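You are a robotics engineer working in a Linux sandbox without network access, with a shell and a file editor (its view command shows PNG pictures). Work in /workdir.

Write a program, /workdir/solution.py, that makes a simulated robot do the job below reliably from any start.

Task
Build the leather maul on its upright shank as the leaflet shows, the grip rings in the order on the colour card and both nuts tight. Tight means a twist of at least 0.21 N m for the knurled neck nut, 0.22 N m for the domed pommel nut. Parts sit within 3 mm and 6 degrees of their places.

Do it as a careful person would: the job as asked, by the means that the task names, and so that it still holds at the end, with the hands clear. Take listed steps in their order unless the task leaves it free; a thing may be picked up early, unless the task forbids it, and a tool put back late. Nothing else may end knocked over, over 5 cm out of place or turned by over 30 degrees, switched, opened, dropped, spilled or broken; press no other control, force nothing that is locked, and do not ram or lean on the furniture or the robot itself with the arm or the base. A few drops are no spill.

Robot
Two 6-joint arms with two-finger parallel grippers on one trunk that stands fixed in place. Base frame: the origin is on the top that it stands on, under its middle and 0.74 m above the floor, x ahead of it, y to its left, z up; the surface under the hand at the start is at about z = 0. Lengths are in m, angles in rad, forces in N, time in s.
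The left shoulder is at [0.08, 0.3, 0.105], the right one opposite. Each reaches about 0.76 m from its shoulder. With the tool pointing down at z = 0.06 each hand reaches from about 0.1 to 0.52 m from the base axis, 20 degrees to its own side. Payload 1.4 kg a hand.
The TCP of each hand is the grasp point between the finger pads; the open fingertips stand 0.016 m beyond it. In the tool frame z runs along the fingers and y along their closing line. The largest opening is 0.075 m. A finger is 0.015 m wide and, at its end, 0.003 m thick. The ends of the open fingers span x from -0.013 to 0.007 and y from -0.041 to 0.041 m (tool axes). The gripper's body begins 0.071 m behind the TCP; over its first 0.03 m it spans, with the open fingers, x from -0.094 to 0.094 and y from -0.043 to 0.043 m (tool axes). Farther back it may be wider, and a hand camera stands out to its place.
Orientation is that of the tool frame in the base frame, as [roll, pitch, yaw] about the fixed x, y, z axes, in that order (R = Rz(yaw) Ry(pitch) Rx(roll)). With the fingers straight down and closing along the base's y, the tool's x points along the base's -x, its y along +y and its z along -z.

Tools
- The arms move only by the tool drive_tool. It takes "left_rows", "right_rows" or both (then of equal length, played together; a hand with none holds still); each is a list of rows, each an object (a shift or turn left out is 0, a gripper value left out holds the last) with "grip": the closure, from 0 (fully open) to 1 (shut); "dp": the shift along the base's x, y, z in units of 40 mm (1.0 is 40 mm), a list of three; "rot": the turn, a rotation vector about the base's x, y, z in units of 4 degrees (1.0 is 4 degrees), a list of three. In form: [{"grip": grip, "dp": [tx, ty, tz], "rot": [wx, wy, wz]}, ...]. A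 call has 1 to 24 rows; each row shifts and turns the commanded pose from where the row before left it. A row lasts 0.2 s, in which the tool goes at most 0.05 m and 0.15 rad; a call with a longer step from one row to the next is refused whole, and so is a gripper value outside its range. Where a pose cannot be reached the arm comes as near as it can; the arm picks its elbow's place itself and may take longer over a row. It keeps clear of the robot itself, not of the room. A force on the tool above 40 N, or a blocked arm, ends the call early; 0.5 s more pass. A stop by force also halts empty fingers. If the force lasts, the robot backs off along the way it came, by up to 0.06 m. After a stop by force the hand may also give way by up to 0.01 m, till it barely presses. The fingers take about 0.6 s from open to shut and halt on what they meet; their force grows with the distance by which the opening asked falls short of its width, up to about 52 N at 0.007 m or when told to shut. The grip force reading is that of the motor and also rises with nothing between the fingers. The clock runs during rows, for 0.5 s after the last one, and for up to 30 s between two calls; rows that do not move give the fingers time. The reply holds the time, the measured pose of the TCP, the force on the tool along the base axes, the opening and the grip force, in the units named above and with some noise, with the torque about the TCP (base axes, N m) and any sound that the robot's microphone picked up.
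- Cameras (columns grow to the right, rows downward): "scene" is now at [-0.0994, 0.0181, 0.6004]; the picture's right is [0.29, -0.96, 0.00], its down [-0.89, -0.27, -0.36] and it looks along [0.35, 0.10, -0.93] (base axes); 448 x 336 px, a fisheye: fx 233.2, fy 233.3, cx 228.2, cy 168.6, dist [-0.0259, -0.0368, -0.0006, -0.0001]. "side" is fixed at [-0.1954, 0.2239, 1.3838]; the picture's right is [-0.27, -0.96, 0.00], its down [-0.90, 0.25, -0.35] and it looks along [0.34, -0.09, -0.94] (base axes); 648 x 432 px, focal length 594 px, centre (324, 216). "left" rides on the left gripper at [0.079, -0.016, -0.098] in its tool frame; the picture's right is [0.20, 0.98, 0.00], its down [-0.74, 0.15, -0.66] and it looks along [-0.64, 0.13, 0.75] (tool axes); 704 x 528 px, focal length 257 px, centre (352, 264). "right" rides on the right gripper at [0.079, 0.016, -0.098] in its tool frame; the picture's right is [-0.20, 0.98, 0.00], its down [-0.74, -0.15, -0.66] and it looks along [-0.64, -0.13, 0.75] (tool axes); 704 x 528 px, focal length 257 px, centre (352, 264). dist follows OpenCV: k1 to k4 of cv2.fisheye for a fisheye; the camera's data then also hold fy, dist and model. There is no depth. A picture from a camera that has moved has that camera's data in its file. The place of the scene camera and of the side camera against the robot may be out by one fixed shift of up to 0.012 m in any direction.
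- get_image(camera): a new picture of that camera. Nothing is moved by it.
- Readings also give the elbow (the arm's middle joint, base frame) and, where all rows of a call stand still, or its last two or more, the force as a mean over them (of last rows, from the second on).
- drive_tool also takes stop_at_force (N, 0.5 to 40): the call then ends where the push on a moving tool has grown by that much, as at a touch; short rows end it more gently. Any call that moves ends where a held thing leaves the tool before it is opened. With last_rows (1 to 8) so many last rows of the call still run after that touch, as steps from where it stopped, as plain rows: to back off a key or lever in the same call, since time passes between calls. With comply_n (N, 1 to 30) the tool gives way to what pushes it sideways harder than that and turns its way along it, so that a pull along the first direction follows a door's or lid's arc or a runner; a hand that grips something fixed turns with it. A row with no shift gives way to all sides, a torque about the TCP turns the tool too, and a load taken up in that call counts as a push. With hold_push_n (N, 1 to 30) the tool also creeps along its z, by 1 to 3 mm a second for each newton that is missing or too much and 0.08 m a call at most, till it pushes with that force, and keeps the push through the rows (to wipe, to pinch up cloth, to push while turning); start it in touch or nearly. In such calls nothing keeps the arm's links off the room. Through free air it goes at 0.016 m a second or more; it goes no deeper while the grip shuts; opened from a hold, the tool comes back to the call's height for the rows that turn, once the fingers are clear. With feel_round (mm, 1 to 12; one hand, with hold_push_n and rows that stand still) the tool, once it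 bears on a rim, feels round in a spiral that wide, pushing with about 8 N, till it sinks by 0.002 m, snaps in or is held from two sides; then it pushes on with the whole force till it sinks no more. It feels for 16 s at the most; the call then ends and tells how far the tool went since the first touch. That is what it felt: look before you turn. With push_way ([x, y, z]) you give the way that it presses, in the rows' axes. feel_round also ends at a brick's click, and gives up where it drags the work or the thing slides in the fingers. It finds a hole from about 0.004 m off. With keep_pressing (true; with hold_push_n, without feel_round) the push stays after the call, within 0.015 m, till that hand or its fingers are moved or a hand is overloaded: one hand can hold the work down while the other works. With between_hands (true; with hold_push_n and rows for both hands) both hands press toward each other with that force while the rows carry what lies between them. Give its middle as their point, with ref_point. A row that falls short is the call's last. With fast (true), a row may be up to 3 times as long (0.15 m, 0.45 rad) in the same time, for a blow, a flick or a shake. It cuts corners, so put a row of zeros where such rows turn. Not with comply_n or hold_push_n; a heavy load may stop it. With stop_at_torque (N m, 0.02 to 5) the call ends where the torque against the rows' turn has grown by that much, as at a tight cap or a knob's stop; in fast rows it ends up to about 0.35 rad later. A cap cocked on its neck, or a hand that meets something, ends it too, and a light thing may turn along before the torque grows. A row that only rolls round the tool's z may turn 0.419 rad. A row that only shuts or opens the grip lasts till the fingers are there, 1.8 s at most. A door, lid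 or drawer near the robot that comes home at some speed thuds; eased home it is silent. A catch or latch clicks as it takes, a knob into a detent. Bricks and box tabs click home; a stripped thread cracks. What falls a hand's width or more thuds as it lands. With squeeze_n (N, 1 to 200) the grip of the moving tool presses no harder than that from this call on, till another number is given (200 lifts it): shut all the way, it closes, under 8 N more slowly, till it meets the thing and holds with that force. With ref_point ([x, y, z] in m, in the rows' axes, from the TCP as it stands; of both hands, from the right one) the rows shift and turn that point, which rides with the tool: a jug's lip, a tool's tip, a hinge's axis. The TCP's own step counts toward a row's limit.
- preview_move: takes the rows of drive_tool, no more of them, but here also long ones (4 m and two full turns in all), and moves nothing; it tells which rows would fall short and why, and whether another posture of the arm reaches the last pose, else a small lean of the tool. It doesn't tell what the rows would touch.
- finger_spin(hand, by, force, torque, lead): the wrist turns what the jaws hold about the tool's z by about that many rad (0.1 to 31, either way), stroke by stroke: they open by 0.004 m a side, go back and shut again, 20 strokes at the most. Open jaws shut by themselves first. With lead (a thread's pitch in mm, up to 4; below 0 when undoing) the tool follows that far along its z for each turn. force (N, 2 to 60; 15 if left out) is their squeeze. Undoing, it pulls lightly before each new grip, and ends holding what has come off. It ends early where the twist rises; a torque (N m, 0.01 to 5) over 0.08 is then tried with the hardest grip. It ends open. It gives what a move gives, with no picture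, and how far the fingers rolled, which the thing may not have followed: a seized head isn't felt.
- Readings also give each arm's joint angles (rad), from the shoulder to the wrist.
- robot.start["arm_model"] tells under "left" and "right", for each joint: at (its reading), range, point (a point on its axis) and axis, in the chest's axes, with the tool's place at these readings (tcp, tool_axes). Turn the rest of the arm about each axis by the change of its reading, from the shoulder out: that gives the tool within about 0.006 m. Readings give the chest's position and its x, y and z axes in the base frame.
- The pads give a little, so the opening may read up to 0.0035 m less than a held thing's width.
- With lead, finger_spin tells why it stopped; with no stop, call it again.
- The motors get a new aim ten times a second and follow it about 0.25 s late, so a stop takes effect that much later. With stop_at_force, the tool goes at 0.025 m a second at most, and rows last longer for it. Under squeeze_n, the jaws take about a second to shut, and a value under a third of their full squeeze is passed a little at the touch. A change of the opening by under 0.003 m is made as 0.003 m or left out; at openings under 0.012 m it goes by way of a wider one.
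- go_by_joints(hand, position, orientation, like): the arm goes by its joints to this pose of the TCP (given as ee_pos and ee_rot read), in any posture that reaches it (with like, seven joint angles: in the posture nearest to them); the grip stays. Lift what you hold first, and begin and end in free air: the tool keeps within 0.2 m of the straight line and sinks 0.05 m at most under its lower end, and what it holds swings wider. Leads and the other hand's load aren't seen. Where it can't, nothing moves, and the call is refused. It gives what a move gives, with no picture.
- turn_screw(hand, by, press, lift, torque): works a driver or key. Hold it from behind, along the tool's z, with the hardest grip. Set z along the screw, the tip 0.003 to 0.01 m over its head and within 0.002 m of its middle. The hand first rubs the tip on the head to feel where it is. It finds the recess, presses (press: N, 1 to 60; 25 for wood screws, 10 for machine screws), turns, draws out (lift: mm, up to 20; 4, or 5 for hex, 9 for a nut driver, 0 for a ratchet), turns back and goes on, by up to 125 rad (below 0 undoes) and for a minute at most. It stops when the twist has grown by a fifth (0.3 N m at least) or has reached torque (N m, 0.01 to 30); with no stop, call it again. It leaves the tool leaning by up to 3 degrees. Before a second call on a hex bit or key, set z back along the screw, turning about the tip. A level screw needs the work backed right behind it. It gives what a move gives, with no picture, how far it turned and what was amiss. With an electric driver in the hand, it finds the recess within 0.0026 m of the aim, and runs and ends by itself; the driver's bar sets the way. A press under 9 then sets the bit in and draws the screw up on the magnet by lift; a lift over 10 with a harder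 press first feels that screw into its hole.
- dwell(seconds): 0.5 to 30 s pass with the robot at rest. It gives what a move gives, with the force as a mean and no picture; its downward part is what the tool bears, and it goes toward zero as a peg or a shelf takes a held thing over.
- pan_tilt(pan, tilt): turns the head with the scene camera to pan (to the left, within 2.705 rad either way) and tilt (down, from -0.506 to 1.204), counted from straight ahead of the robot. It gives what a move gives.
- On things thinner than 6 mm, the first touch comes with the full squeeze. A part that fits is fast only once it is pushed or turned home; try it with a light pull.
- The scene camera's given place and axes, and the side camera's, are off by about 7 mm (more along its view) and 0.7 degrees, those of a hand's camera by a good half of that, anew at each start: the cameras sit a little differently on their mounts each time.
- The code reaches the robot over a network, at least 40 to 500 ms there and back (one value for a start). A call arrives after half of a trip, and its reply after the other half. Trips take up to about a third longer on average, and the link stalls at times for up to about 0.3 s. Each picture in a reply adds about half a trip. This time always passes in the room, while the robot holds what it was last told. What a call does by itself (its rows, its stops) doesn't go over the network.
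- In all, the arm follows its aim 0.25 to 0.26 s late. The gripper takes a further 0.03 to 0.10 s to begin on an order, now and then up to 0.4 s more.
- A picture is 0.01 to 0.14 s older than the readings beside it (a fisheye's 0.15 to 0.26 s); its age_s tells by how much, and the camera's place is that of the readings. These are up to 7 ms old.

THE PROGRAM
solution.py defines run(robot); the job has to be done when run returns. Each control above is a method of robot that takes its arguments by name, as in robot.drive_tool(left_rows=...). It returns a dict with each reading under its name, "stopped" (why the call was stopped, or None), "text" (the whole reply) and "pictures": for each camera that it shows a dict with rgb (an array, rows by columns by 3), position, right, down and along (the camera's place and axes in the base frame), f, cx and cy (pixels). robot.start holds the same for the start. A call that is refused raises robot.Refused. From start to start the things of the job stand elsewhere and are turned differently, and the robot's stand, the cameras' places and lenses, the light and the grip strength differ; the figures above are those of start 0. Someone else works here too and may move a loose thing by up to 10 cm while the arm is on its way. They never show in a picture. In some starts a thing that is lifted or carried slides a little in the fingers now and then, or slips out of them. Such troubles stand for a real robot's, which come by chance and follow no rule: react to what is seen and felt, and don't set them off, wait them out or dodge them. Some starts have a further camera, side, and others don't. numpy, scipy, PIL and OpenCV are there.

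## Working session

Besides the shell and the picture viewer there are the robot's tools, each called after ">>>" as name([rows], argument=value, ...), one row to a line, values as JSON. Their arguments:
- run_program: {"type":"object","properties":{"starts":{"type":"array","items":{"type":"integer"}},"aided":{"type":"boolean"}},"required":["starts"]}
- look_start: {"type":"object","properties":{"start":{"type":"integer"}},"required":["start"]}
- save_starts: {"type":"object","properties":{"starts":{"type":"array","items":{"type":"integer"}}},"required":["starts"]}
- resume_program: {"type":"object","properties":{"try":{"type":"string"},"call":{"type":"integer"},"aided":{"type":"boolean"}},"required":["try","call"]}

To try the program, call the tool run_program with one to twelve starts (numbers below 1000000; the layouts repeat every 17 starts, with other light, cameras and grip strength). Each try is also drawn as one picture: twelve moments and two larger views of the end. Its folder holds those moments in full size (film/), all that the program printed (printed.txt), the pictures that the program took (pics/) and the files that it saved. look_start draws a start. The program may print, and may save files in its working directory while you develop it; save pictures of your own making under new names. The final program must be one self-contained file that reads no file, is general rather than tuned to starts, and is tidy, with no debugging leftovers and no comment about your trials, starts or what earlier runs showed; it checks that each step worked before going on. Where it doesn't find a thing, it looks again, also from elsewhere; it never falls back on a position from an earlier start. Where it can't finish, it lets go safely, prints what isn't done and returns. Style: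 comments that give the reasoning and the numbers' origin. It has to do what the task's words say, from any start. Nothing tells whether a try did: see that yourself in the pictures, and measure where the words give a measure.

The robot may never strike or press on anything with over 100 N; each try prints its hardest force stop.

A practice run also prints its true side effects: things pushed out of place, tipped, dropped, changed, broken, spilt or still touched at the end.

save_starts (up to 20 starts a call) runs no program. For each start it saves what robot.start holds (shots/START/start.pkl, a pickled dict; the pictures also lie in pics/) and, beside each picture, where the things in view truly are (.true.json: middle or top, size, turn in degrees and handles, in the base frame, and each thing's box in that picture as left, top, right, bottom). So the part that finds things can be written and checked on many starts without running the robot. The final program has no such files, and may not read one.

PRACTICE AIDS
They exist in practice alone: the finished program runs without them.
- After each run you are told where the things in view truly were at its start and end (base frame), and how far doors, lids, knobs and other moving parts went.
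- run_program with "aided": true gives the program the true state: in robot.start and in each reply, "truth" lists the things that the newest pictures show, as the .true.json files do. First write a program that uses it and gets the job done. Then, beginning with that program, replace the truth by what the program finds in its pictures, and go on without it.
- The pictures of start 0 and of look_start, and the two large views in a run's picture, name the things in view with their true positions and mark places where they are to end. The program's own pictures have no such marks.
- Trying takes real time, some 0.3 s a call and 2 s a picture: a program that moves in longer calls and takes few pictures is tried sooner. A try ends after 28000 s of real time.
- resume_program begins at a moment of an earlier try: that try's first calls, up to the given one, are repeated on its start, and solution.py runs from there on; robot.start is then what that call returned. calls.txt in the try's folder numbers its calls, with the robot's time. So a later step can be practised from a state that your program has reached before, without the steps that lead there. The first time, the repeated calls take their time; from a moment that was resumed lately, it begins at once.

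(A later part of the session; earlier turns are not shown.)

View /workdir/view/a.png

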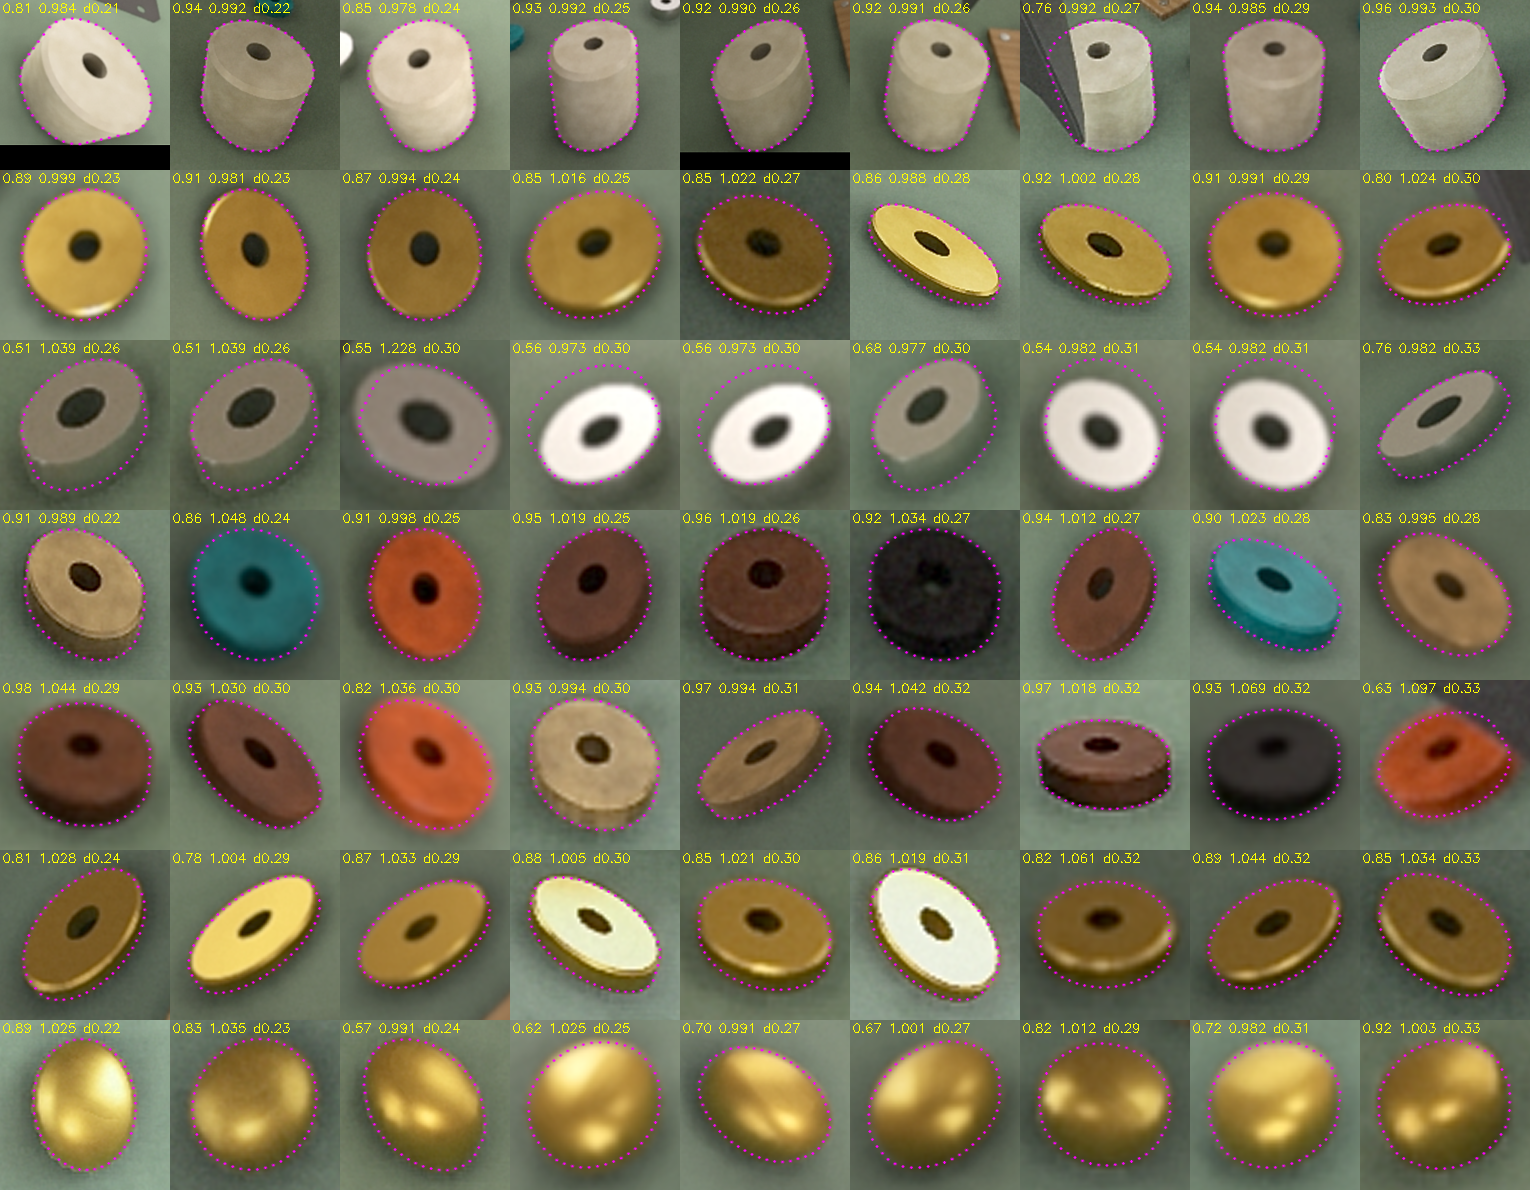

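```bash
cd /workdir; ls; ls src dev runs; wc -l src/*.py
```

```text
dev
pics
runs
shots
solution.py
src
start0
view
dev:
__pycache__
base.py
cal1.py
cal2.py
cal3.py
cal_004.pkl
devlib.py
exp1.py
exp10.py
exp11.py
exp2.py
exp3.py
exp4.py
exp5.py
exp6.py
exp7.py
exp8.py
exp9.py
fake.py
fric.py
geo1.py
geo2.py
kin.py
mont.py
pics.py
reach.py
show.py
stats.py
vis.py
x3.pkl

runs:
002_start3
003_start3
004_start3
005_start3
006_start3
007_start3
008_start3
009_start3
010_start3
011_start3
012_start3
013_start3
014_start3
015_start3
016_start102
016_start103
016_start106
016_start107
016_start110
016_start112
016_start115
016_start116
016_start118

src:
__pycache__
chk1.py
collect.py
data.py
dry.py
p1_arm.py
p2_room.py
p3_see.py
p4_map.py
p5_move.py
t1.py
t2.py
t3.py
t4.py
    7 src/chk1.py
   38 src/collect.py
   22 src/data.py
    7 src/dry.py
  218 src/p1_arm.py
  140 src/p2_room.py
  225 src/p3_see.py
  181 src/p4_map.py
  114 src/p5_move.py
   19 src/t1.py
   17 src/t2.py
   23 src/t3.py
   21 src/t4.py
 1032 total
```

```bash
cd /workdir; cat src/p1_arm.py src/p2_room.py
```

```text
import cv2
import numpy as np
from scipy.ndimage import maximum_filter
from scipy.optimize import linear_sum_assignment
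from scipy.spatial.distance import cdist
from scipy.spatial.transform import Rotation

UP = np.array([0.0, 0.0, 1.0])
DEG = np.pi / 180


class Trouble(Exception):
    """A step that did not work; the text says which."""


# ---------------------------------------------------------------------------- geometry

def norm(v):
    return np.linalg.norm(v, axis=-1)


def unit(v):
    return v / np.maximum(norm(v), 1e-12)[..., None]


def rot(vector):
    return Rotation.from_rotvec(vector).as_matrix()


def rotvec(R):
    return Rotation.from_matrix(R).as_rotvec()


def turn(axis, angle):
    """Rotations about x, y or z (0, 1, 2) for an array of angles."""
    i, j = (axis + 1) % 3, (axis + 2) % 3
    R = np.zeros(np.shape(angle) + (3, 3))
    R[..., axis, axis] = 1
    R[..., i, i] = R[..., j, j] = np.cos(angle)
    R[..., j, i] = np.sin(angle)
    R[..., i, j] = -R[..., j, i]
    return R


def aim(yaw, pitch):
    """Tool axes with the closing line level and the fingers `pitch` up from straight down,
    leaning toward the compass direction `yaw`."""
    return turn(2, yaw) @ turn(1, np.pi - pitch)


def at_height(xy, z):
    xy = np.asarray(xy)[..., :2]
    return np.concatenate([xy, np.zeros(xy.shape[:-1] + (1,)) + np.asarray(z)[..., None]], -1)


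def grid(*axes):
    return np.stack(np.meshgrid(*axes, indexing="ij"), -1).reshape(-1, len(axes))


def picture_pose(picture):
    axes = np.array([picture["right"], picture["down"], picture["along"]]).T
    return np.array(picture["position"], float), Rotation.from_matrix(axes).as_matrix()


# ---------------------------------------------------------------------------- one arm

# Balls that cover the gripper, as x, y, z, radius in tool axes: the data sheet's spans, and
# the fingers' taper as the hand's own camera shows it. A finger's y counts from its pad.
FINGER_BALLS = np.array([[-0.003, 0.002, 0.010, 0.009], [-0.005, 0.004, -0.006, 0.012],
                         [-0.012, 0.008, -0.028, 0.017], [-0.008, 0.013, -0.058, 0.019],
                         [-0.045, 0.013, -0.058, 0.024]])
BODY_BALLS = np.array([[-0.019, 0.022, -0.092, 0.028], [-0.019, -0.022, -0.092, 0.028],
                       [-0.069, 0.022, -0.092, 0.028], [-0.069, -0.022, -0.092, 0.028],
                       [-0.044, 0.0, -0.125, 0.036], [-0.044, 0.0, -0.170, 0.055]])
FULL_GAP = 0.075


class Arm:
    """Kinematics of one arm, as read and as it truly stands.

    Joint angles q always mean readings. The true pose differs from the read one by degrees
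    and centimetres; `errors` describes that and is estimated from the arm's own pictures:
    6 joint offsets, sag per N m of joints 2 to 4, shift (3) and tilt (2) of the foot, and
    shift (3) and turn (3) of the camera on its mount. SPREAD is the size expected of each.
    """

    SPREAD = np.r_[np.array([1, 1.5, 1.5, 4, 2, 4, 0.15, 0.25, 0.5]) * DEG, 0.02, 0.02, 0.006,
                   [0.4 * DEG] * 2, [0.004] * 3, [0.35 * DEG] * 3]
    AXES = (2, 1, 1, 1, 0, 2)

    def __init__(self, start, hand):
        self.hand = hand
        self.errors = np.zeros(len(self.SPREAD))
        self.load = None
        self._measure(start["arm_model"][hand], np.array(start["chest position"]))
        self.read(start)
        p, R = self.fk(self.q)
        eye, eye_axes = picture_pose(start["pictures"][hand])
        self.eye, self.eye_axes = R.T @ (eye - p), R.T @ eye_axes
        self.poses = self._free_poses()

    def _measure(self, model, chest):
        """Link vectors, from the maker's model turned back to where the arm stands straight up."""
        used = [i for i, axis in enumerate(model["axis"]) if np.any(axis)]
        axes, points = unit(np.array(model["axis"])[used]), np.array(model["point"])[used] + chest
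        tcp = np.array(model["tcp"]) + chest
        straight = np.array([0, 0, 0, 0, np.pi / 2, 0])
        for i in reversed(range(6)):
            R = rot(axes[i] * (straight[i] - model["at"][used[i]]))
            tcp = points[i] + R @ (tcp - points[i])
            points[i + 1:] = points[i] + (points[i + 1:] - points[i]) @ R.T
            axes[i + 1:] = axes[i + 1:] @ R.T
        sign = np.sign(axes[range(6), self.AXES])
        self.limits = np.sort((np.array(model["range"])[used] - straight[:, None]) * sign[:, None])
        wrist = [points[5, 0], 0, points[4, 2]]
        nodes = np.array([points[0] * [1, 1, 0], *points[1:4], wrist, wrist, tcp])
        nodes[:, 1] = points[0, 1]
        self.foot, self.links = nodes[0], np.diff(nodes, axis=0)

    def _free_poses(self):
        """A fixed spread of postures above the table, to look from and to route through."""
        low = [0.10, -110 * DEG, 0.10, -70 * DEG, -15 * DEG, -20 * DEG]
        high = [0.45, 110 * DEG, 0.40, 70 * DEG, 65 * DEG, 20 * DEG]
        reach, bearing, z, yaw, pitch, roll = np.random.default_rng(0).uniform(low, high, (30000, 6)).T
        p = self.foot + np.c_[reach * np.cos(bearing), reach * np.sin(bearing), z]
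        q, room = self.ik(p, aim(bearing + yaw, pitch) @ turn(2, roll))
        # Nothing is known of the room beside and behind the table, so the hand stays over it.
        return q[(room > 0.12) & (abs(p[:, 1]) < 0.52) & (p[:, 0] > 0.08)]

    def read(self, reply):
        R = Rotation.from_euler("xyz", reply[self.hand + "_ee_rot"]).as_matrix()
        self.q = self.ik(np.array(reply[self.hand + "_ee_pos"]), R)[0]
        self.gap = reply[self.hand + "_finger_gap"]
        self.force = np.array(reply[self.hand + "_force"])
        self.torque = np.array(reply[self.hand + "_wrist_torque"])

    def _chain(self, q):
        """Places of foot, joints and TCP, and the tool's axes."""
        R, points = np.eye(3), [self.foot + np.zeros(q.shape[:-1] + (3,))]
        for i, axis in enumerate(self.AXES):
            R = R @ turn(axis, q[..., i])
            points.append(points[-1] + R @ self.links[i])
        return np.stack(points, -2), R

    def fk(self, q):
        points, R = self._chain(q)
        return points[..., -1, :], R

    def ik(self, p, R):
        """Elbow-up joint angles, and the room (rad) left to the nearest limit."""
        wrist = p - R @ self.links[5] - self.foot
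        q1 = np.arctan2(wrist[..., 1], wrist[..., 0])
        M = turn(2, -q1) @ R
        lean = np.arctan2(M[..., 0, 2], M[..., 2, 2]) % (2 * np.pi)
        q5 = -np.arcsin(np.clip(M[..., 1, 2], -1, 1))
        q6 = np.arctan2(M[..., 1, 0], M[..., 1, 1])
        x = norm(wrist[..., :2]) - self.links[0, 0] - self.links[3, 2] * np.sin(lean)
        z = wrist[..., 2] - self.links[0, 2] - self.links[3, 2] * np.cos(lean)
        a, b = norm(self.links[1:3])
        bend = np.arccos(np.clip((x * x + z * z - a * a - b * b) / (2 * a * b), -1, 1))
        q2 = np.arctan2(x, z) - np.arctan2(b * np.sin(bend), a + b * np.cos(bend))
        q3 = bend - np.arctan2(self.links[2, 0], self.links[2, 2])
        q = np.stack([q1, q2, q3, lean - q2 - q3, q5, q6], -1)
        return q, self.room(q)

    def room(self, q):
        # Under 0.55 rad on joint 3 the elbow is nearly straight and the arm steers badly.
        return np.minimum(np.minimum(q - self.limits[:, 0], self.limits[:, 1] - q).min(-1), q[..., 2] - 0.55)

    def _bend(self, q, errors):
        """True joint angles less read ones. Weights (N m at full lever) are rough guesses for an
        arm of this size; the estimated sag makes up for them."""
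        hand = 1.3 * np.sin(q[..., 1:4].sum(-1))
        forearm = 4.8 * np.sin(q[..., 1:3].sum(-1) + np.arctan2(self.links[2, 0], self.links[2, 2]))
        upper_arm = 8.0 * np.sin(q[..., 1])
        bend = np.zeros(q.shape) + errors[:6]
        bend[..., 1:4] += errors[6:9] * np.stack([hand + forearm + upper_arm, hand + forearm, hand], -1)
        return bend

    def skeleton(self, q, errors=None):
        errors = self.errors if errors is None else errors
        points, R = self._chain(q + self._bend(q, errors))
        tilt = rot([*errors[12:14], 0])
        return self.foot + errors[9:12] + (points - self.foot) @ tilt.T, tilt @ R

    def tool(self, q=None, errors=None):
        """Where the TCP truly is, and the tool's true axes."""
        points, R = self.skeleton(self.q if q is None else q, errors)
        return points[..., -1, :], R

    def camera(self, q=None, errors=None):
        errors = self.errors if errors is None else errors
        p, R = self.tool(q, errors)
        return p + R @ (self.eye + errors[14:17]), R @ rot(errors[17:20]) @ self.eye_axes

    def solve(self, p, R):
        """Readings at which the tool truly stands at p, R, and their room."""
        tilt = rot([*self.errors[12:14], 0])
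        true, room = self.ik(self.foot + (p - self.foot - self.errors[9:12]) @ tilt, tilt.T @ R)
        q = true - self._bend(true - self._bend(true, self.errors), self.errors)
        return q, np.minimum(room + 0.1, self.room(q))

    def hand_balls(self, gap):
        """Fingers first, then body, camera and what is carried."""
        finger = FINGER_BALLS + [0, gap / 2, 0, 0]
        balls = [finger, finger * [1, -1, 1, 1], BODY_BALLS, [[*self.eye, 0.024]]]
        if self.load:
            balls.append([[*self.load.centre, self.load.shape.bulk]])
        return np.concatenate(balls)

    def balls(self, q=None, gap=None):
        """Centres and radii of balls that cover the hand and then, five each, forearm and upper arm."""
        points, R = self.skeleton(self.q if q is None else q)
        hand = self.hand_balls(self.gap if gap is None else gap)
        along = np.linspace(1, 0.2, 5)[:, None]
        centres = [points[..., 6:, :] + hand[:, :3] @ np.swapaxes(R, -1, -2)]
        centres += [points[..., [i], :] * (1 - along) + points[..., [i + 1], :] * along for i in (2, 1)]
        return np.concatenate(centres, -2), np.r_[hand[:, 3], [0.045] * 10]
from p1_arm import *  # build


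# ---------------------------------------------------------------------------- the things

class Shape:
    """A turned part, given by its outline as (radius, height) pairs in mm."""

    def __init__(self, name, *outline):
        self.name = name
        self.profile = np.array(outline) / 1000
        self.radius, self.height = self.profile.max(0)
        self.middle = self.height / 2
        self.bulk = np.hypot(self.radius, self.height / 2)
        angle = np.linspace(0, 2 * np.pi, 48, endpoint=False)
        self.points = np.array([[r * np.cos(a), r * np.sin(a), z - self.middle]
                                for r, z in self.profile for a in angle])


# Sizes of the kit, measured in calibrated pictures.
HEAD = Shape("head", (25, 0), (28, 3), (28, 57), (25, 60))
WIDE_WASHER = Shape("wide washer", (22, 0), (23, 1), (23, 7), (22, 8))
NECK_NUT = Shape("neck nut", (15.5, 0), (16.3, 1), (16.3, 13), (15.5, 14))
RING = Shape("ring", (15, 0), (16, 1), (16, 9), (15, 10))
SMALL_WASHER = Shape("small washer", (15, 0), (16, 1), (16, 7), (15, 8))
POMMEL = Shape("pommel nut", (14, 0), (17, 4), (18, 10), (17, 15), (14, 19), (7, 22))
SHAPES = (HEAD, WIDE_WASHER, NECK_NUT, RING, SMALL_WASHER, POMMEL)
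PLATE = np.array([0.09, 0.12, 0.008])    # the board under the socket
SOCKET_TOP = 0.020
TIP = 0.211                              # height of the shank's upper end
ROD = 0.004                              # radius of its upper half
LEAN = 30 * DEG                          # card and leaflet lean back by this


class Box:
    """An upright box. `size` is along its heading, across it, and up."""

    def __init__(self, xy, yaw, size):
        self.xy, self.yaw, self.size = np.array(xy, float), yaw, np.array(size)

    def local(self, points):
        return (points - at_height(self.xy, 0)) @ turn(2, self.yaw)

    def distance(self, points):
        return norm(np.maximum(abs(self.local(points)) - self.size * [0.5, 0.5, 1], 0))


class Sign(Box):
    """Card or leaflet: a sheet that leans back over its foot and faces against its heading."""

    def distance(self, points):
        x, _, z = np.moveaxis(self.local(points), -1, 0)
        return np.maximum(super().distance(points), z * np.sin(LEAN) - (x + self.size[0] / 2) * np.cos(LEAN))

    def face(self, right, up):
        """Points of the sheet, counted from the middle of its lower edge."""
        local = np.stack(np.broadcast_arrays(up * np.sin(LEAN) - self.size[0] / 2, -right, up * np.cos(LEAN)), -1)
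        return at_height(self.xy, 0) + local @ turn(2, self.yaw).T


CARD_SIZE = (0.100, 0.200, 0.135)
LEAFLET_SIZE = (0.193, 0.420, 0.265)
# The card's nine colour stripes, from number 1 at the head end: 0.064 wide, 0.01 high.
STRIPES = 0.0305 + 0.01137 * np.arange(9)
STRIPE_MIDDLE = 0.004


class Room:
    """What is known to stand on the table, and how far points are from it."""

    def __init__(self, start):
        self.arms = [Arm(start, hand) for hand in ("left", "right")]
        self.things = []
        self.card = self.leaflet = self.plate = None
        self.built = SOCKET_TOP           # how high the shank is filled

    def other(self, arm):
        return self.arms[arm is self.arms[0]]

    def posts(self, skip=None):
        """Upright cylinders as x, y, radius, top."""
        posts = [(-0.02, 0, 0.06, 0.25), (-0.07, 0, 0.06, 0.7)]      # the head's mast leans back
        posts += [(*thing.xy, thing.shape.radius, thing.shape.height) for thing in self.things if thing is not skip]
        if self.plate and skip is not self.plate:
            # Socket and head, the grip, and the rod with the 3 mm that it can lean.
            posts += [(*self.plate.xy, 0.033, min(self.built, 0.088)), (*self.plate.xy, 0.019, self.built),
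                      (*self.plate.xy, ROD + 0.003, TIP)]
        return np.array(posts)

    def distance(self, points, skip=None):
        """Distance to all but the table top and the arms."""
        posts = self.posts(skip)
        nearest = cylinder_distance(points, posts)
        base_plates = [Box(arm.foot[:2], 0, (0.072, 0.2, 0.006)) for arm in self.arms]
        for box in (self.card, self.leaflet, self.plate, *base_plates):
            if box:
                nearest = np.minimum(nearest, box.distance(points))
        return nearest

    def arm_distance(self, points, arm):
        centres, radii = arm.balls()
        nearest = (cdist(points.reshape(-1, 3), centres) - radii).min(1).reshape(points.shape[:-1])
        return np.minimum(nearest, self.base_distance(points, arm))

    @staticmethod
    def base_distance(points, arm):
        return cylinder_distance(points, np.array([[*arm.foot[:2], 0.05, 0.15]]))

    def clearance(self, arm, q, gap=None, touching=None, alone=False):
        """Free space around the arm at postures q. With `touching`, fingers and load may meet
        that thing and the table; with `alone`, the other arm is taken to be out of the way."""
        centres, radii = arm.balls(q, gap)
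        hand = len(radii) - 10
        free = np.minimum(self.distance(centres), centres[..., 2])
        if touching:
            working = list(range(2 * len(FINGER_BALLS))) + [hand - 1] * bool(arm.load)
            free[..., working] = self.distance(centres[..., working, :], touching)
        if not alone:
            free = np.minimum(free, self.arm_distance(centres, self.other(arm)))
        upper_arm = norm(centres[..., :hand, None, :] - centres[..., None, -5:, :]).min(-1) - 0.035
        own = np.minimum(upper_arm, self.base_distance(centres[..., :hand, :], arm))
        free[..., :hand] = np.minimum(free[..., :hand], own)
        return (free - radii).min(-1)

    def in_sight(self, eye, points, arms, stop_short=0.05):
        """Whether the lines from `eye` to the points are free of the things and of these arms."""
        rays = points - eye
        along = np.linspace(0.035, norm(rays) - stop_short, 40)
        samples = eye + along[..., None] * unit(rays)
        free = self.distance(samples)
        for arm in arms:
            free = np.minimum(free, self.arm_distance(samples, arm))
        return free.min(0) > 0


def cylinder_distance(points, posts):
    flat = points.reshape(-1, 3)
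    beside = np.maximum(cdist(flat[:, :2], posts[:, :2]) - posts[:, 2], 0)
    above = np.maximum(flat[:, 2:] - posts[:, 3], 0)
    return np.sqrt((beside * beside + above * above).min(1)).reshape(points.shape[:-1])
```

```bash
cd /workdir; cat src/p3_see.py src/p4_map.py
```

```text
from p2_room import *  # build


# ---------------------------------------------------------------------------- pictures

def contrast(a, b):
    """Difference of two tones. Brightness counts half, since shadows and glare change it too."""
    d = a - b
    return norm(d - 0.5 * d.mean(-1, keepdims=True))


def chroma(tone):
    return tone - tone.mean(-1, keepdims=True)


def sample(image, uv):
    """The image's values at an array of places. OpenCV wants them as a block of short rows."""
    count = uv.size // 2
    block = np.zeros((count // 1024 + 1, 1024, 2), np.float32)
    block.reshape(-1, 2)[:count] = uv.reshape(-1, 2)
    values = cv2.remap(image, block, None, cv2.INTER_LINEAR, borderMode=cv2.BORDER_REPLICATE)
    return values.reshape(-1, *image.shape[2:])[:count].reshape(uv.shape[:-1] + image.shape[2:])


class View:
    """A picture and the place it was taken from.

    Tones are logarithms of the pixel values, so their differences do not depend on the
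    light's strength or the camera's colour cast. `table` tells how much each pixel has the
    table's colour, which is taken from this picture, starting from the guess given.
    """

    def __init__(self, picture, arm=None, table_colour=None):
        self.tone = np.log(cv2.GaussianBlur(picture["rgb"].astype(np.float32), (0, 0), 0.7) + 8)
        self.size = np.array(self.tone.shape[1::-1])
        self.f = np.array([picture["f"], picture.get("fy", picture["f"])])
        self.centre = np.array([picture["cx"], picture["cy"]]) - 0.5
        self.fisheye = picture.get("dist")
        self.p, self.R = picture_pose(picture)
        self.arm = arm
        if arm:
            R = self.R @ arm.eye_axes.T
            self.q = arm.ik(self.p - R @ arm.eye, R)[0]
            self.p, self.R = arm.camera(self.q)
        self._find_table(table_colour)

    def _find_table(self, colour):
        colours = chroma(self.tone)
        if colour is None:
            ahead = at_height(grid(np.linspace(0.1, 0.4, 30), np.linspace(-0.25, 0.25, 50)), 0)
            colour = np.median(sample(colours, self.project(ahead)), 0)
        some = colours[::4, ::4].reshape(-1, 3)
        for width in (0.10, 0.07, 0.05):
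            near = norm(some - colour) < width
            colour = np.median(some[near], 0) if near.sum() > 50 else colour
        # Glare pales the table to about half of its colour; deep shade strengthens it a little.
        share = np.clip(colours @ colour / (colour @ colour + 1e-6), 0.55, 1.3)
        self.table = np.exp(-0.5 * (norm(colours - share[..., None] * colour) / 0.045) ** 2).astype(np.float32)
        self.table_colour = colour
        # Paper has no more colour than warm light gives it, and is not much darker than the table even in shade.
        level = self.tone.mean(-1)
        level -= np.average(level, weights=self.table ** 4 + 1e-9)
        self.paper = (1 - self.table) * np.exp(-(norm(colours) / 0.32) ** 4) * np.clip(2 + 4 * level, 0, 1)
        self.paper = self.paper.astype(np.float32)

    def project(self, points):
        d = (points - self.p) @ self.R
        if self.fisheye is None:
            return self.centre + self.f * d[..., :2] / np.maximum(d[..., 2:], 1e-3)
        angle = np.arctan2(norm(d[..., :2]), d[..., 2])[..., None]
        bent = angle * np.polyval([*self.fisheye[::-1], 1], np.minimum(angle, 1.1) ** 2)
        return self.centre + self.f * unit(d[..., :2]) * bent

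    def shows(self, uv, border=2):
        inside = ((uv > border) & (uv < self.size - 1 - border)).all(-1)
        # A fisheye's picture is black beyond 0.92 focal lengths from its middle.
        return inside if self.fisheye is None else inside & (norm((uv - self.centre) / self.f) < 0.92)

    def outline(self, points, count=48):
        """Evenly spread places on the outline of a convex body: in space, in the picture, and
        the outward normals in the picture."""
        uv = self.project(points)
        hull = cv2.convexHull(uv.astype(np.float32), returnPoints=False)[:, 0]
        hull = np.r_[hull, hull[0]]
        way = np.r_[0, np.cumsum(norm(np.diff(uv[hull], axis=0)))]
        stations = (np.arange(count) + 0.5) / count * way[-1]
        rim = np.stack([np.interp(stations, way, column) for column in points[hull].T], 1)
        uv = self.project(rim)
        normals = unit(np.roll(uv, -1, 0) - np.roll(uv, 1, 0))[:, ::-1] * [1, -1]
        return rim, uv, normals * np.sign(((uv - uv.mean(0)) * normals).sum())

    def edges(self, uv, normals, reach):
        """Offset (px) and strength of the best edge within reach along each normal. Edges with
        table on their outer side come first, which passes over a part's inner rim."""
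        steps = np.arange(-reach - 1.5, reach + 1.6, 0.25)
        places = uv[:, None] + steps[:, None] * normals[:, None]
        profile = sample(self.tone, places)
        strength, steps = contrast(profile[:, 8:], profile[:, :-8]), steps[4:-4]
        outside = sample(self.table, places[:, 4:-4] + 3 * normals[:, None])
        peaks = strength >= np.maximum(np.roll(strength, 1, 1), np.roll(strength, -1, 1))
        merit = np.sqrt(strength) * peaks * (0.3 + outside) * (1 - 0.3 * (steps / reach) ** 2)
        best = np.argmax(merit[:, 2:-2], 1) + 2
        before, peak, after = (strength[np.arange(len(uv)), best + k] for k in (-2, 0, 2))
        between = 0.25 * (before - after) / np.minimum(before - 2 * peak + after, -1e-6)
        return steps[best] + between.clip(-0.5, 0.5), peak

    def fit(self, shape, centre, reach=0.005):
        """Move an upright part until its outline lies on edges. Returns its centre and the share
        of the outline that found an edge."""
        centre = np.array(centre)
        for narrowing in (1, 0.5, 0.3):
            pixels = max(self.f[0] / max((centre - self.p) @ self.R[:, 2], 0.05) * reach * narrowing, 1.5)
            rim, uv, normals = self.outline(shape.points + centre)
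            offsets, strength = self.edges(uv, normals, pixels)
            slopes = ((self.project(rim + 1e-4 * np.eye(3)[:, None]) - uv) * normals).sum(-1).T / 1e-4
            weight = trust = np.minimum(strength / 0.12, 1) * self.shows(uv)
            for _ in range(5):
                move = np.linalg.solve((slopes.T * weight) @ slopes + 100 * np.eye(3), (slopes.T * weight) @ offsets)
                miss = offsets - slopes @ move
                weight = trust / (1 + (miss / (0.4 * pixels)) ** 2) ** 2
            centre += move
        return centre, np.mean(trust * np.exp(-0.5 * (miss / 0.6) ** 2))

    def round_things(self):
        """Centres of places where the outline of a part has a different tone inside and an even
        table all round outside, best first."""
        pixel, corner = 0.002, np.array([-0.15, -0.85])
        table = at_height(corner + np.stack(np.meshgrid(np.arange(520), np.arange(850)), -1) * pixel, 0)
        from_above = sample(np.dstack([self.tone, self.table]), self.project(table))
        from_above = cv2.GaussianBlur(from_above, (0, 0), 1)
        places = table[::2, :440:2]
        rays = places - self.p
        # Flatter than 22 degrees a part is too few pixels deep to be placed well.
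        usable = self.shows(self.project(places)) & (norm(rays) < self.p[2] / np.sin(22 * DEG))
        around = np.linspace(0, 2 * np.pi, 12, endpoint=False)
        outward = np.c_[np.cos(around), np.sin(around)][:, None]
        found = []
        for shape in (RING, WIDE_WASHER, HEAD):
            rim = rays[usable][:, :2] + shape.radius * outward
            # The outline is the top rim on the far side and the bottom rim on the near side.
            z = np.where((rim * outward).sum(-1) > 0, shape.height, 0)
            rim = self.p[:2] + rim * (self.p[2] / np.maximum(self.p[2] - z, 0.005))[..., None] - corner
            inner, outer = (sample(from_above, (rim + side * outward) / pixel) for side in (-0.005, 0.005))
            parted = np.tanh(contrast(inner[..., :3], outer[..., :3]) / 0.2) * np.sqrt(outer[..., 3])
            parted = np.maximum(parted, outer[..., 3] - inner[..., 3])
            uneven = np.tanh(contrast(outer[..., :3], np.roll(outer[..., :3], 1, 0)) / 0.3)
            score = np.zeros(usable.shape)
            score[usable] = (parted - 0.4 * uneven).mean(0)
            score = cv2.GaussianBlur(score, (0, 0), 0.6)
            peaks = (score > 0.35) & (score == maximum_filter(score, 7))
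            found += [(s, shape, at_height(place, shape.middle)) for s, place in zip(score[peaks], places[peaks])]
        return sorted(found, key=lambda item: -item[0])

    def colour_of(self, shape, centre):
        """Colour of a part: its chroma against the table's, and its brightness against the
        table around it. Neither depends on the camera or the light."""
        uv = self.outline(shape.points + centre, 32)[1]
        middle = uv.mean(0)
        inside = sample(self.tone, middle + (uv - middle) * np.linspace(0.45, 0.85, 5)[:, None, None]).reshape(-1, 3)
        around = middle + (uv - middle) * np.array([1.6, 2.0])[:, None, None]
        level = np.average(sample(self.tone, around).mean(-1), weights=sample(self.table, around) + 1e-6)
        # Sheen only ever pales a colour, so the more colourful half of the pixels is the truer.
        strength = norm(chroma(inside))
        tone = np.median(inside[strength >= np.median(strength)], 0)
        return chroma(tone) - self.table_colour + tone.mean() - level

    def value(self, layer, points):
        uv = self.project(points)
        return sample(layer, uv) * self.shows(uv)


# A template is a list of groups of point pairs, in a box's own axes: a function that gives the
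# worth of a pair in a view, the pairs' inner points and their outer points.

def paper_on_table(view, inner, outer):
    return view.value(view.paper, inner) * view.value(view.table, outer)


def paper_edge(view, inner, outer):
    step = contrast(sample(view.tone, view.project(inner)), sample(view.tone, view.project(outer)))
    return view.value(view.paper, inner) * np.maximum(view.value(view.table, outer), 0.7 * np.tanh(step / 0.2))


def print_on_paper(view, inner, outer):
    step = contrast(sample(view.tone, view.project(inner)), sample(view.tone, view.project(outer)))
    return np.tanh(step / 0.4) * view.value(view.paper, outer)


def board_on_table(view, inner, outer):
    unlike = [norm(chroma(sample(view.tone, view.project(points))) - view.table_colour) for points in (inner, outer)]
    return np.clip((unlike[0] - unlike[1]) / 0.3, 0, 1) * view.shows(view.project(outer))


def sign_template(size, slack):
    sign = Sign((0, 0), 0, size)
    half, length = size[1] / 2, (size[2] - 0.002) / np.cos(LEAN)
    across, up = np.linspace(-0.85, 0.85, 6) * half, np.linspace(0.015, 0.12, 6)
    groups = [(paper_on_table, sign.face(across, 0.003 + slack), sign.face(across, 0) - [slack, 0, 0]),
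              (paper_edge, sign.face(across, length - slack), sign.face(across, length + slack))]
    groups += [(paper_edge, sign.face(side * (half - slack), up), sign.face(side * (half + slack), up))
               for side in (-1, 1)]
    if size == CARD_SIZE:
        groups.append((print_on_paper, sign.face(STRIPE_MIDDLE, STRIPES), sign.face(0.07, STRIPES)))
    return groups


def plate_template(size, slack):
    groups = []
    for quarter in range(4):
        out, along = size[quarter % 2] / 2, np.linspace(-0.4, 0.4, 5) * size[1 - quarter % 2]
        inner, outer = (at_height(grid([out + side * slack], along), size[2] / 2) for side in (-1, 1))
        groups.append((board_on_table, inner @ turn(2, quarter * np.pi / 2).T, outer @ turn(2, quarter * np.pi / 2).T))
    return groups


def best_pose(views, template, poses):
    """The x, y, yaw among `poses` that fits the template best, and how well (0 to 1). Every
    group has to fit, but one that is hidden does not rule a pose out."""
    score = np.ones(len(poses))
    for worth, inner, outer in template:
        axes, origin = np.swapaxes(turn(2, poses[:, 2]), 1, 2), at_height(poses, 0)[:, None]
        score *= 0.1 + 0.9 * np.mean([worth(v, origin + inner @ axes, origin + outer @ axes).mean(1) for v in views], 0)
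        kept = np.argsort(-score)[:max(len(poses) // 4, 3000)]
        poses, score = poses[kept], score[kept]
    return poses[0], score[0] ** (1 / len(template))
from p3_see import *  # build


# ---------------------------------------------------------------------------- the map

class Sighting:
    """One part in one picture: for each shape, where its centre would be in the camera's axes
    and how well its outline fits."""

    def __init__(self, view, shape, centre):
        self.arm, self.q = view.arm, view.arm and view.q
        self.centres, self.fits = np.ones((len(SHAPES), 3)), np.zeros(len(SHAPES))
        ray, self.merit = centre - view.p, np.zeros(len(SHAPES))
        for i, other in enumerate(SHAPES):
            if (other is HEAD) == (shape is HEAD):
                found, self.fits[i] = view.fit(other, view.p + ray * np.sqrt(other.bulk / shape.bulk * other.radius / shape.radius), 0.003)
                self.centres[i] = (found - view.p) @ view.R
        self.judge(view.p, view.R)
        best = np.argmax(self.merit)
        self.shape, self.ray = SHAPES[best], unit(self.centres[best])
        self.colour = view.colour_of(self.shape, view.p + view.R @ self.centres[best])

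    def judge(self, eye, axes):
        """A shape has merit if its outline fits and its size in the picture puts it on the table."""
        drop = (eye[2] - np.array([shape.middle for shape in SHAPES]))
        self.size_error = np.log(np.maximum(-(self.centres @ axes[2]), 1e-3) / drop)
        self.merit = self.fits - np.log1p((self.size_error / 0.1) ** 2) / 4
        self.range = drop[3] / max(-unit(self.centres[np.argmax(self.merit)]) @ axes[2], 0.1)

    def place(self, eye, axes):
        ray = axes @ self.ray
        return (eye + ray * (eye[2] - self.shape.middle) / max(-ray[2], 0.1))[:2]


class Thing:
    """A loose part on the table."""

    def __init__(self, xy, shape, doubt):
        self.xy, self.shape = xy, shape
        self.anchor, self.doubt = xy, doubt
        self.sightings = []
        self.misses = 0


class Map(Room):
    """The room as the cameras find it. The parts on the table serve as landmarks, from which
    the true kinematics of both arms are estimated along with the parts' places."""

    def __init__(self, start):
        super().__init__(start)
        self.landmarks = []               # the things, and those that have since left their place
        self.table_colour = None
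        self.looks = {arm: 0 for arm in self.arms}

    def sightings(self, view):
        found, arms = [], self.arms
        for score, shape, centre in view.round_things():
            if score < 0.45 or any(norm(centre[:2] - s.place(view.p, view.R)) < s.shape.radius + shape.radius * 0.7 for s in found):
                continue
            centre, fit = view.fit(shape, centre)
            if fit < 0.3 or not view.shows(view.outline(shape.points + centre)[1], 0).all():
                continue
            sighting = Sighting(view, shape, centre)
            sighting.score = score
            if sighting.merit.max() > 0.45:
                found.append(sighting)
        return found

    def add_overview(self, view):
        """The head's camera is too coarse to tell parts apart, but shows where to look."""
        for sighting in self.sightings(view):
            xy = sighting.place(view.p, view.R)
            if self.distance(at_height(xy, 0.005)[None])[0] > 0.015:
                self.add(Thing(xy, sighting.shape, 0.03))

    def add(self, thing):
        self.things.append(thing)
        self.landmarks.append(thing)

    def match(self, view, sightings):
        """The thing that each sighting shows, or None. Until an arm is calibrated its camera is
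        turned by an unknown few degrees, so the turn that explains the most is taken."""
        if not sightings or not self.things:
            return [None] * len(sightings)
        doubt = max(5 * 0.6 ** self.looks[view.arm], 0.4) * DEG
        turns = grid(*[np.linspace(-2, 2, 15)] * 3)
        rays = np.array([s.ray for s in sightings]) @ np.swapaxes(rot(turns * doubt) @ view.R, 1, 2)
        toward = np.array([at_height(t.xy, t.shape.middle) for t in self.things]) - view.p
        vague = np.array([0.002 if t.sightings else 0.008 for t in self.things])
        miss = cdist(rays.reshape(-1, 3), unit(toward)).reshape(*rays.shape[:2], -1)
        miss /= np.hypot(0.35 * doubt, vague / norm(toward))
        best = miss[np.argmax(np.exp(-0.5 * miss.min(2) ** 2).sum(1) - 0.15 * (turns ** 2).sum(1))]
        things = [None] * len(sightings)
        for i, j in zip(*linear_sum_assignment(np.minimum(best, 2.5))):
            if best[i, j] < 2.5:
                things[i] = self.things[j]
        return things

    def add_look(self, view):
        """Take in a hand's picture; returns the things seen in it."""
        sightings = self.sightings(view)
        things = self.match(view, sightings)
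        for sighting, thing in zip(sightings, things):
            if thing:
                thing.sightings.append(sighting)
        self.looks[view.arm] += sum(map(bool, things)) >= 3
        self.adjust()
        view.p, view.R = view.arm.camera(view.q)
        seen = []
        for sighting, thing in zip(sightings, things):
            if not thing or sighting not in thing.sightings:
                thing = self.discover(view, sighting, seen)
            if thing:
                thing.misses = 0
                seen.append(thing)
        return seen

    def discover(self, view, sighting, seen):
        sighting.judge(view.p, view.R)
        xy = sighting.place(view.p, view.R)
        if sighting.merit.max() < 0.6 or sighting.score < 0.55:
            return None
        thing = Thing(xy, sighting.shape, 0.1)
        thing.sightings.append(sighting)
        # Two parts cannot share a place: the one that was here has been moved, or was misplaced.
        self.things = [t for t in self.things if norm(t.xy - xy) > 0.025]
        self.add(thing)
        return thing

    def adjust(self):
        """Least squares over all sightings for the arms' errors and the landmarks' places."""
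        count = len(Arm.SPREAD)
        x = np.concatenate([arm.errors for arm in self.arms] + [t.xy for t in self.landmarks])
        prior = np.concatenate([np.zeros(2 * count)] + [t.anchor for t in self.landmarks])
        stiffness = np.concatenate([Arm.SPREAD] * 2 + [[t.doubt] * 2 for t in self.landmarks]) ** -2.0
        heights = np.array([t.shape.middle for t in self.landmarks])
        jobs = []
        for k, arm in enumerate(self.arms):
            pairs = [(i, s) for i, t in enumerate(self.landmarks) for s in t.sightings if s.arm is arm]
            if pairs:
                index = np.array([i for i, _ in pairs])
                rays = np.array([unit(s.centres[SHAPES.index(self.landmarks[i].shape)]) if s.fits[SHAPES.index(self.landmarks[i].shape)] > .3 else s.ray for i, s in pairs])
                jobs.append((arm, k * count, pairs, index, np.array([s.q for _, s in pairs]), rays))

        def misses(arm, errors, places, q, rays):
            eye, axes = arm.camera(q, errors)
            return unit(np.einsum("nj,njk->nk", places - eye, axes)) - rays

        for _ in range(8):
            normal, pull = np.diag(stiffness), stiffness * (prior - x)
            for arm, first, pairs, index, q, rays in jobs:
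                errors = x[first:first + count]
                places = at_height(x[2 * count:].reshape(-1, 2), heights)[index]
                miss = misses(arm, errors, places, q, rays)
                slopes = np.zeros(miss.shape + x.shape)
                for i, step in enumerate(1e-6 * np.eye(count)):
                    slopes[..., first + i] = (misses(arm, errors + step, places, q, rays) - miss) / 1e-6
                for i, step in enumerate(1e-6 * np.eye(3)[:2]):
                    slopes[np.arange(len(q)), :, 2 * count + 2 * index + i] = (misses(arm, errors, places + step, q, rays) - miss) / 1e-6
                # A sighting is good to half a pixel, 0.002 rad; those far outside the rest count less.
                scale = np.maximum(0.003, 2 * np.median(norm(miss)))
                weight = np.repeat(0.002 ** -2 / (1 + (norm(miss) / scale) ** 2), 3)
                slopes = slopes.reshape(-1, len(x))
                normal += (slopes.T * weight) @ slopes
                pull -= (slopes.T * weight) @ miss.ravel()
                for (_, sighting), off in zip(pairs, norm(miss)):
                    sighting.off = off
            step = np.linalg.solve(normal, pull)
            x += step
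            if abs(step).max() < 1e-5:
                break
        for k, arm in enumerate(self.arms):
            arm.errors = x[k * count:(k + 1) * count]
        for thing, xy in zip(self.landmarks, x[2 * count:].reshape(-1, 2)):
            thing.xy = xy
            thing.sightings = [s for s in thing.sightings if s.off < 0.015]
        for thing in self.things:
            for sighting in thing.sightings:
                sighting.judge(*sighting.arm.camera(sighting.q))
            if thing.sightings:
                thing.shape = SHAPES[np.argmax(sum(s.merit / s.range ** 2 for s in thing.sightings))]
```

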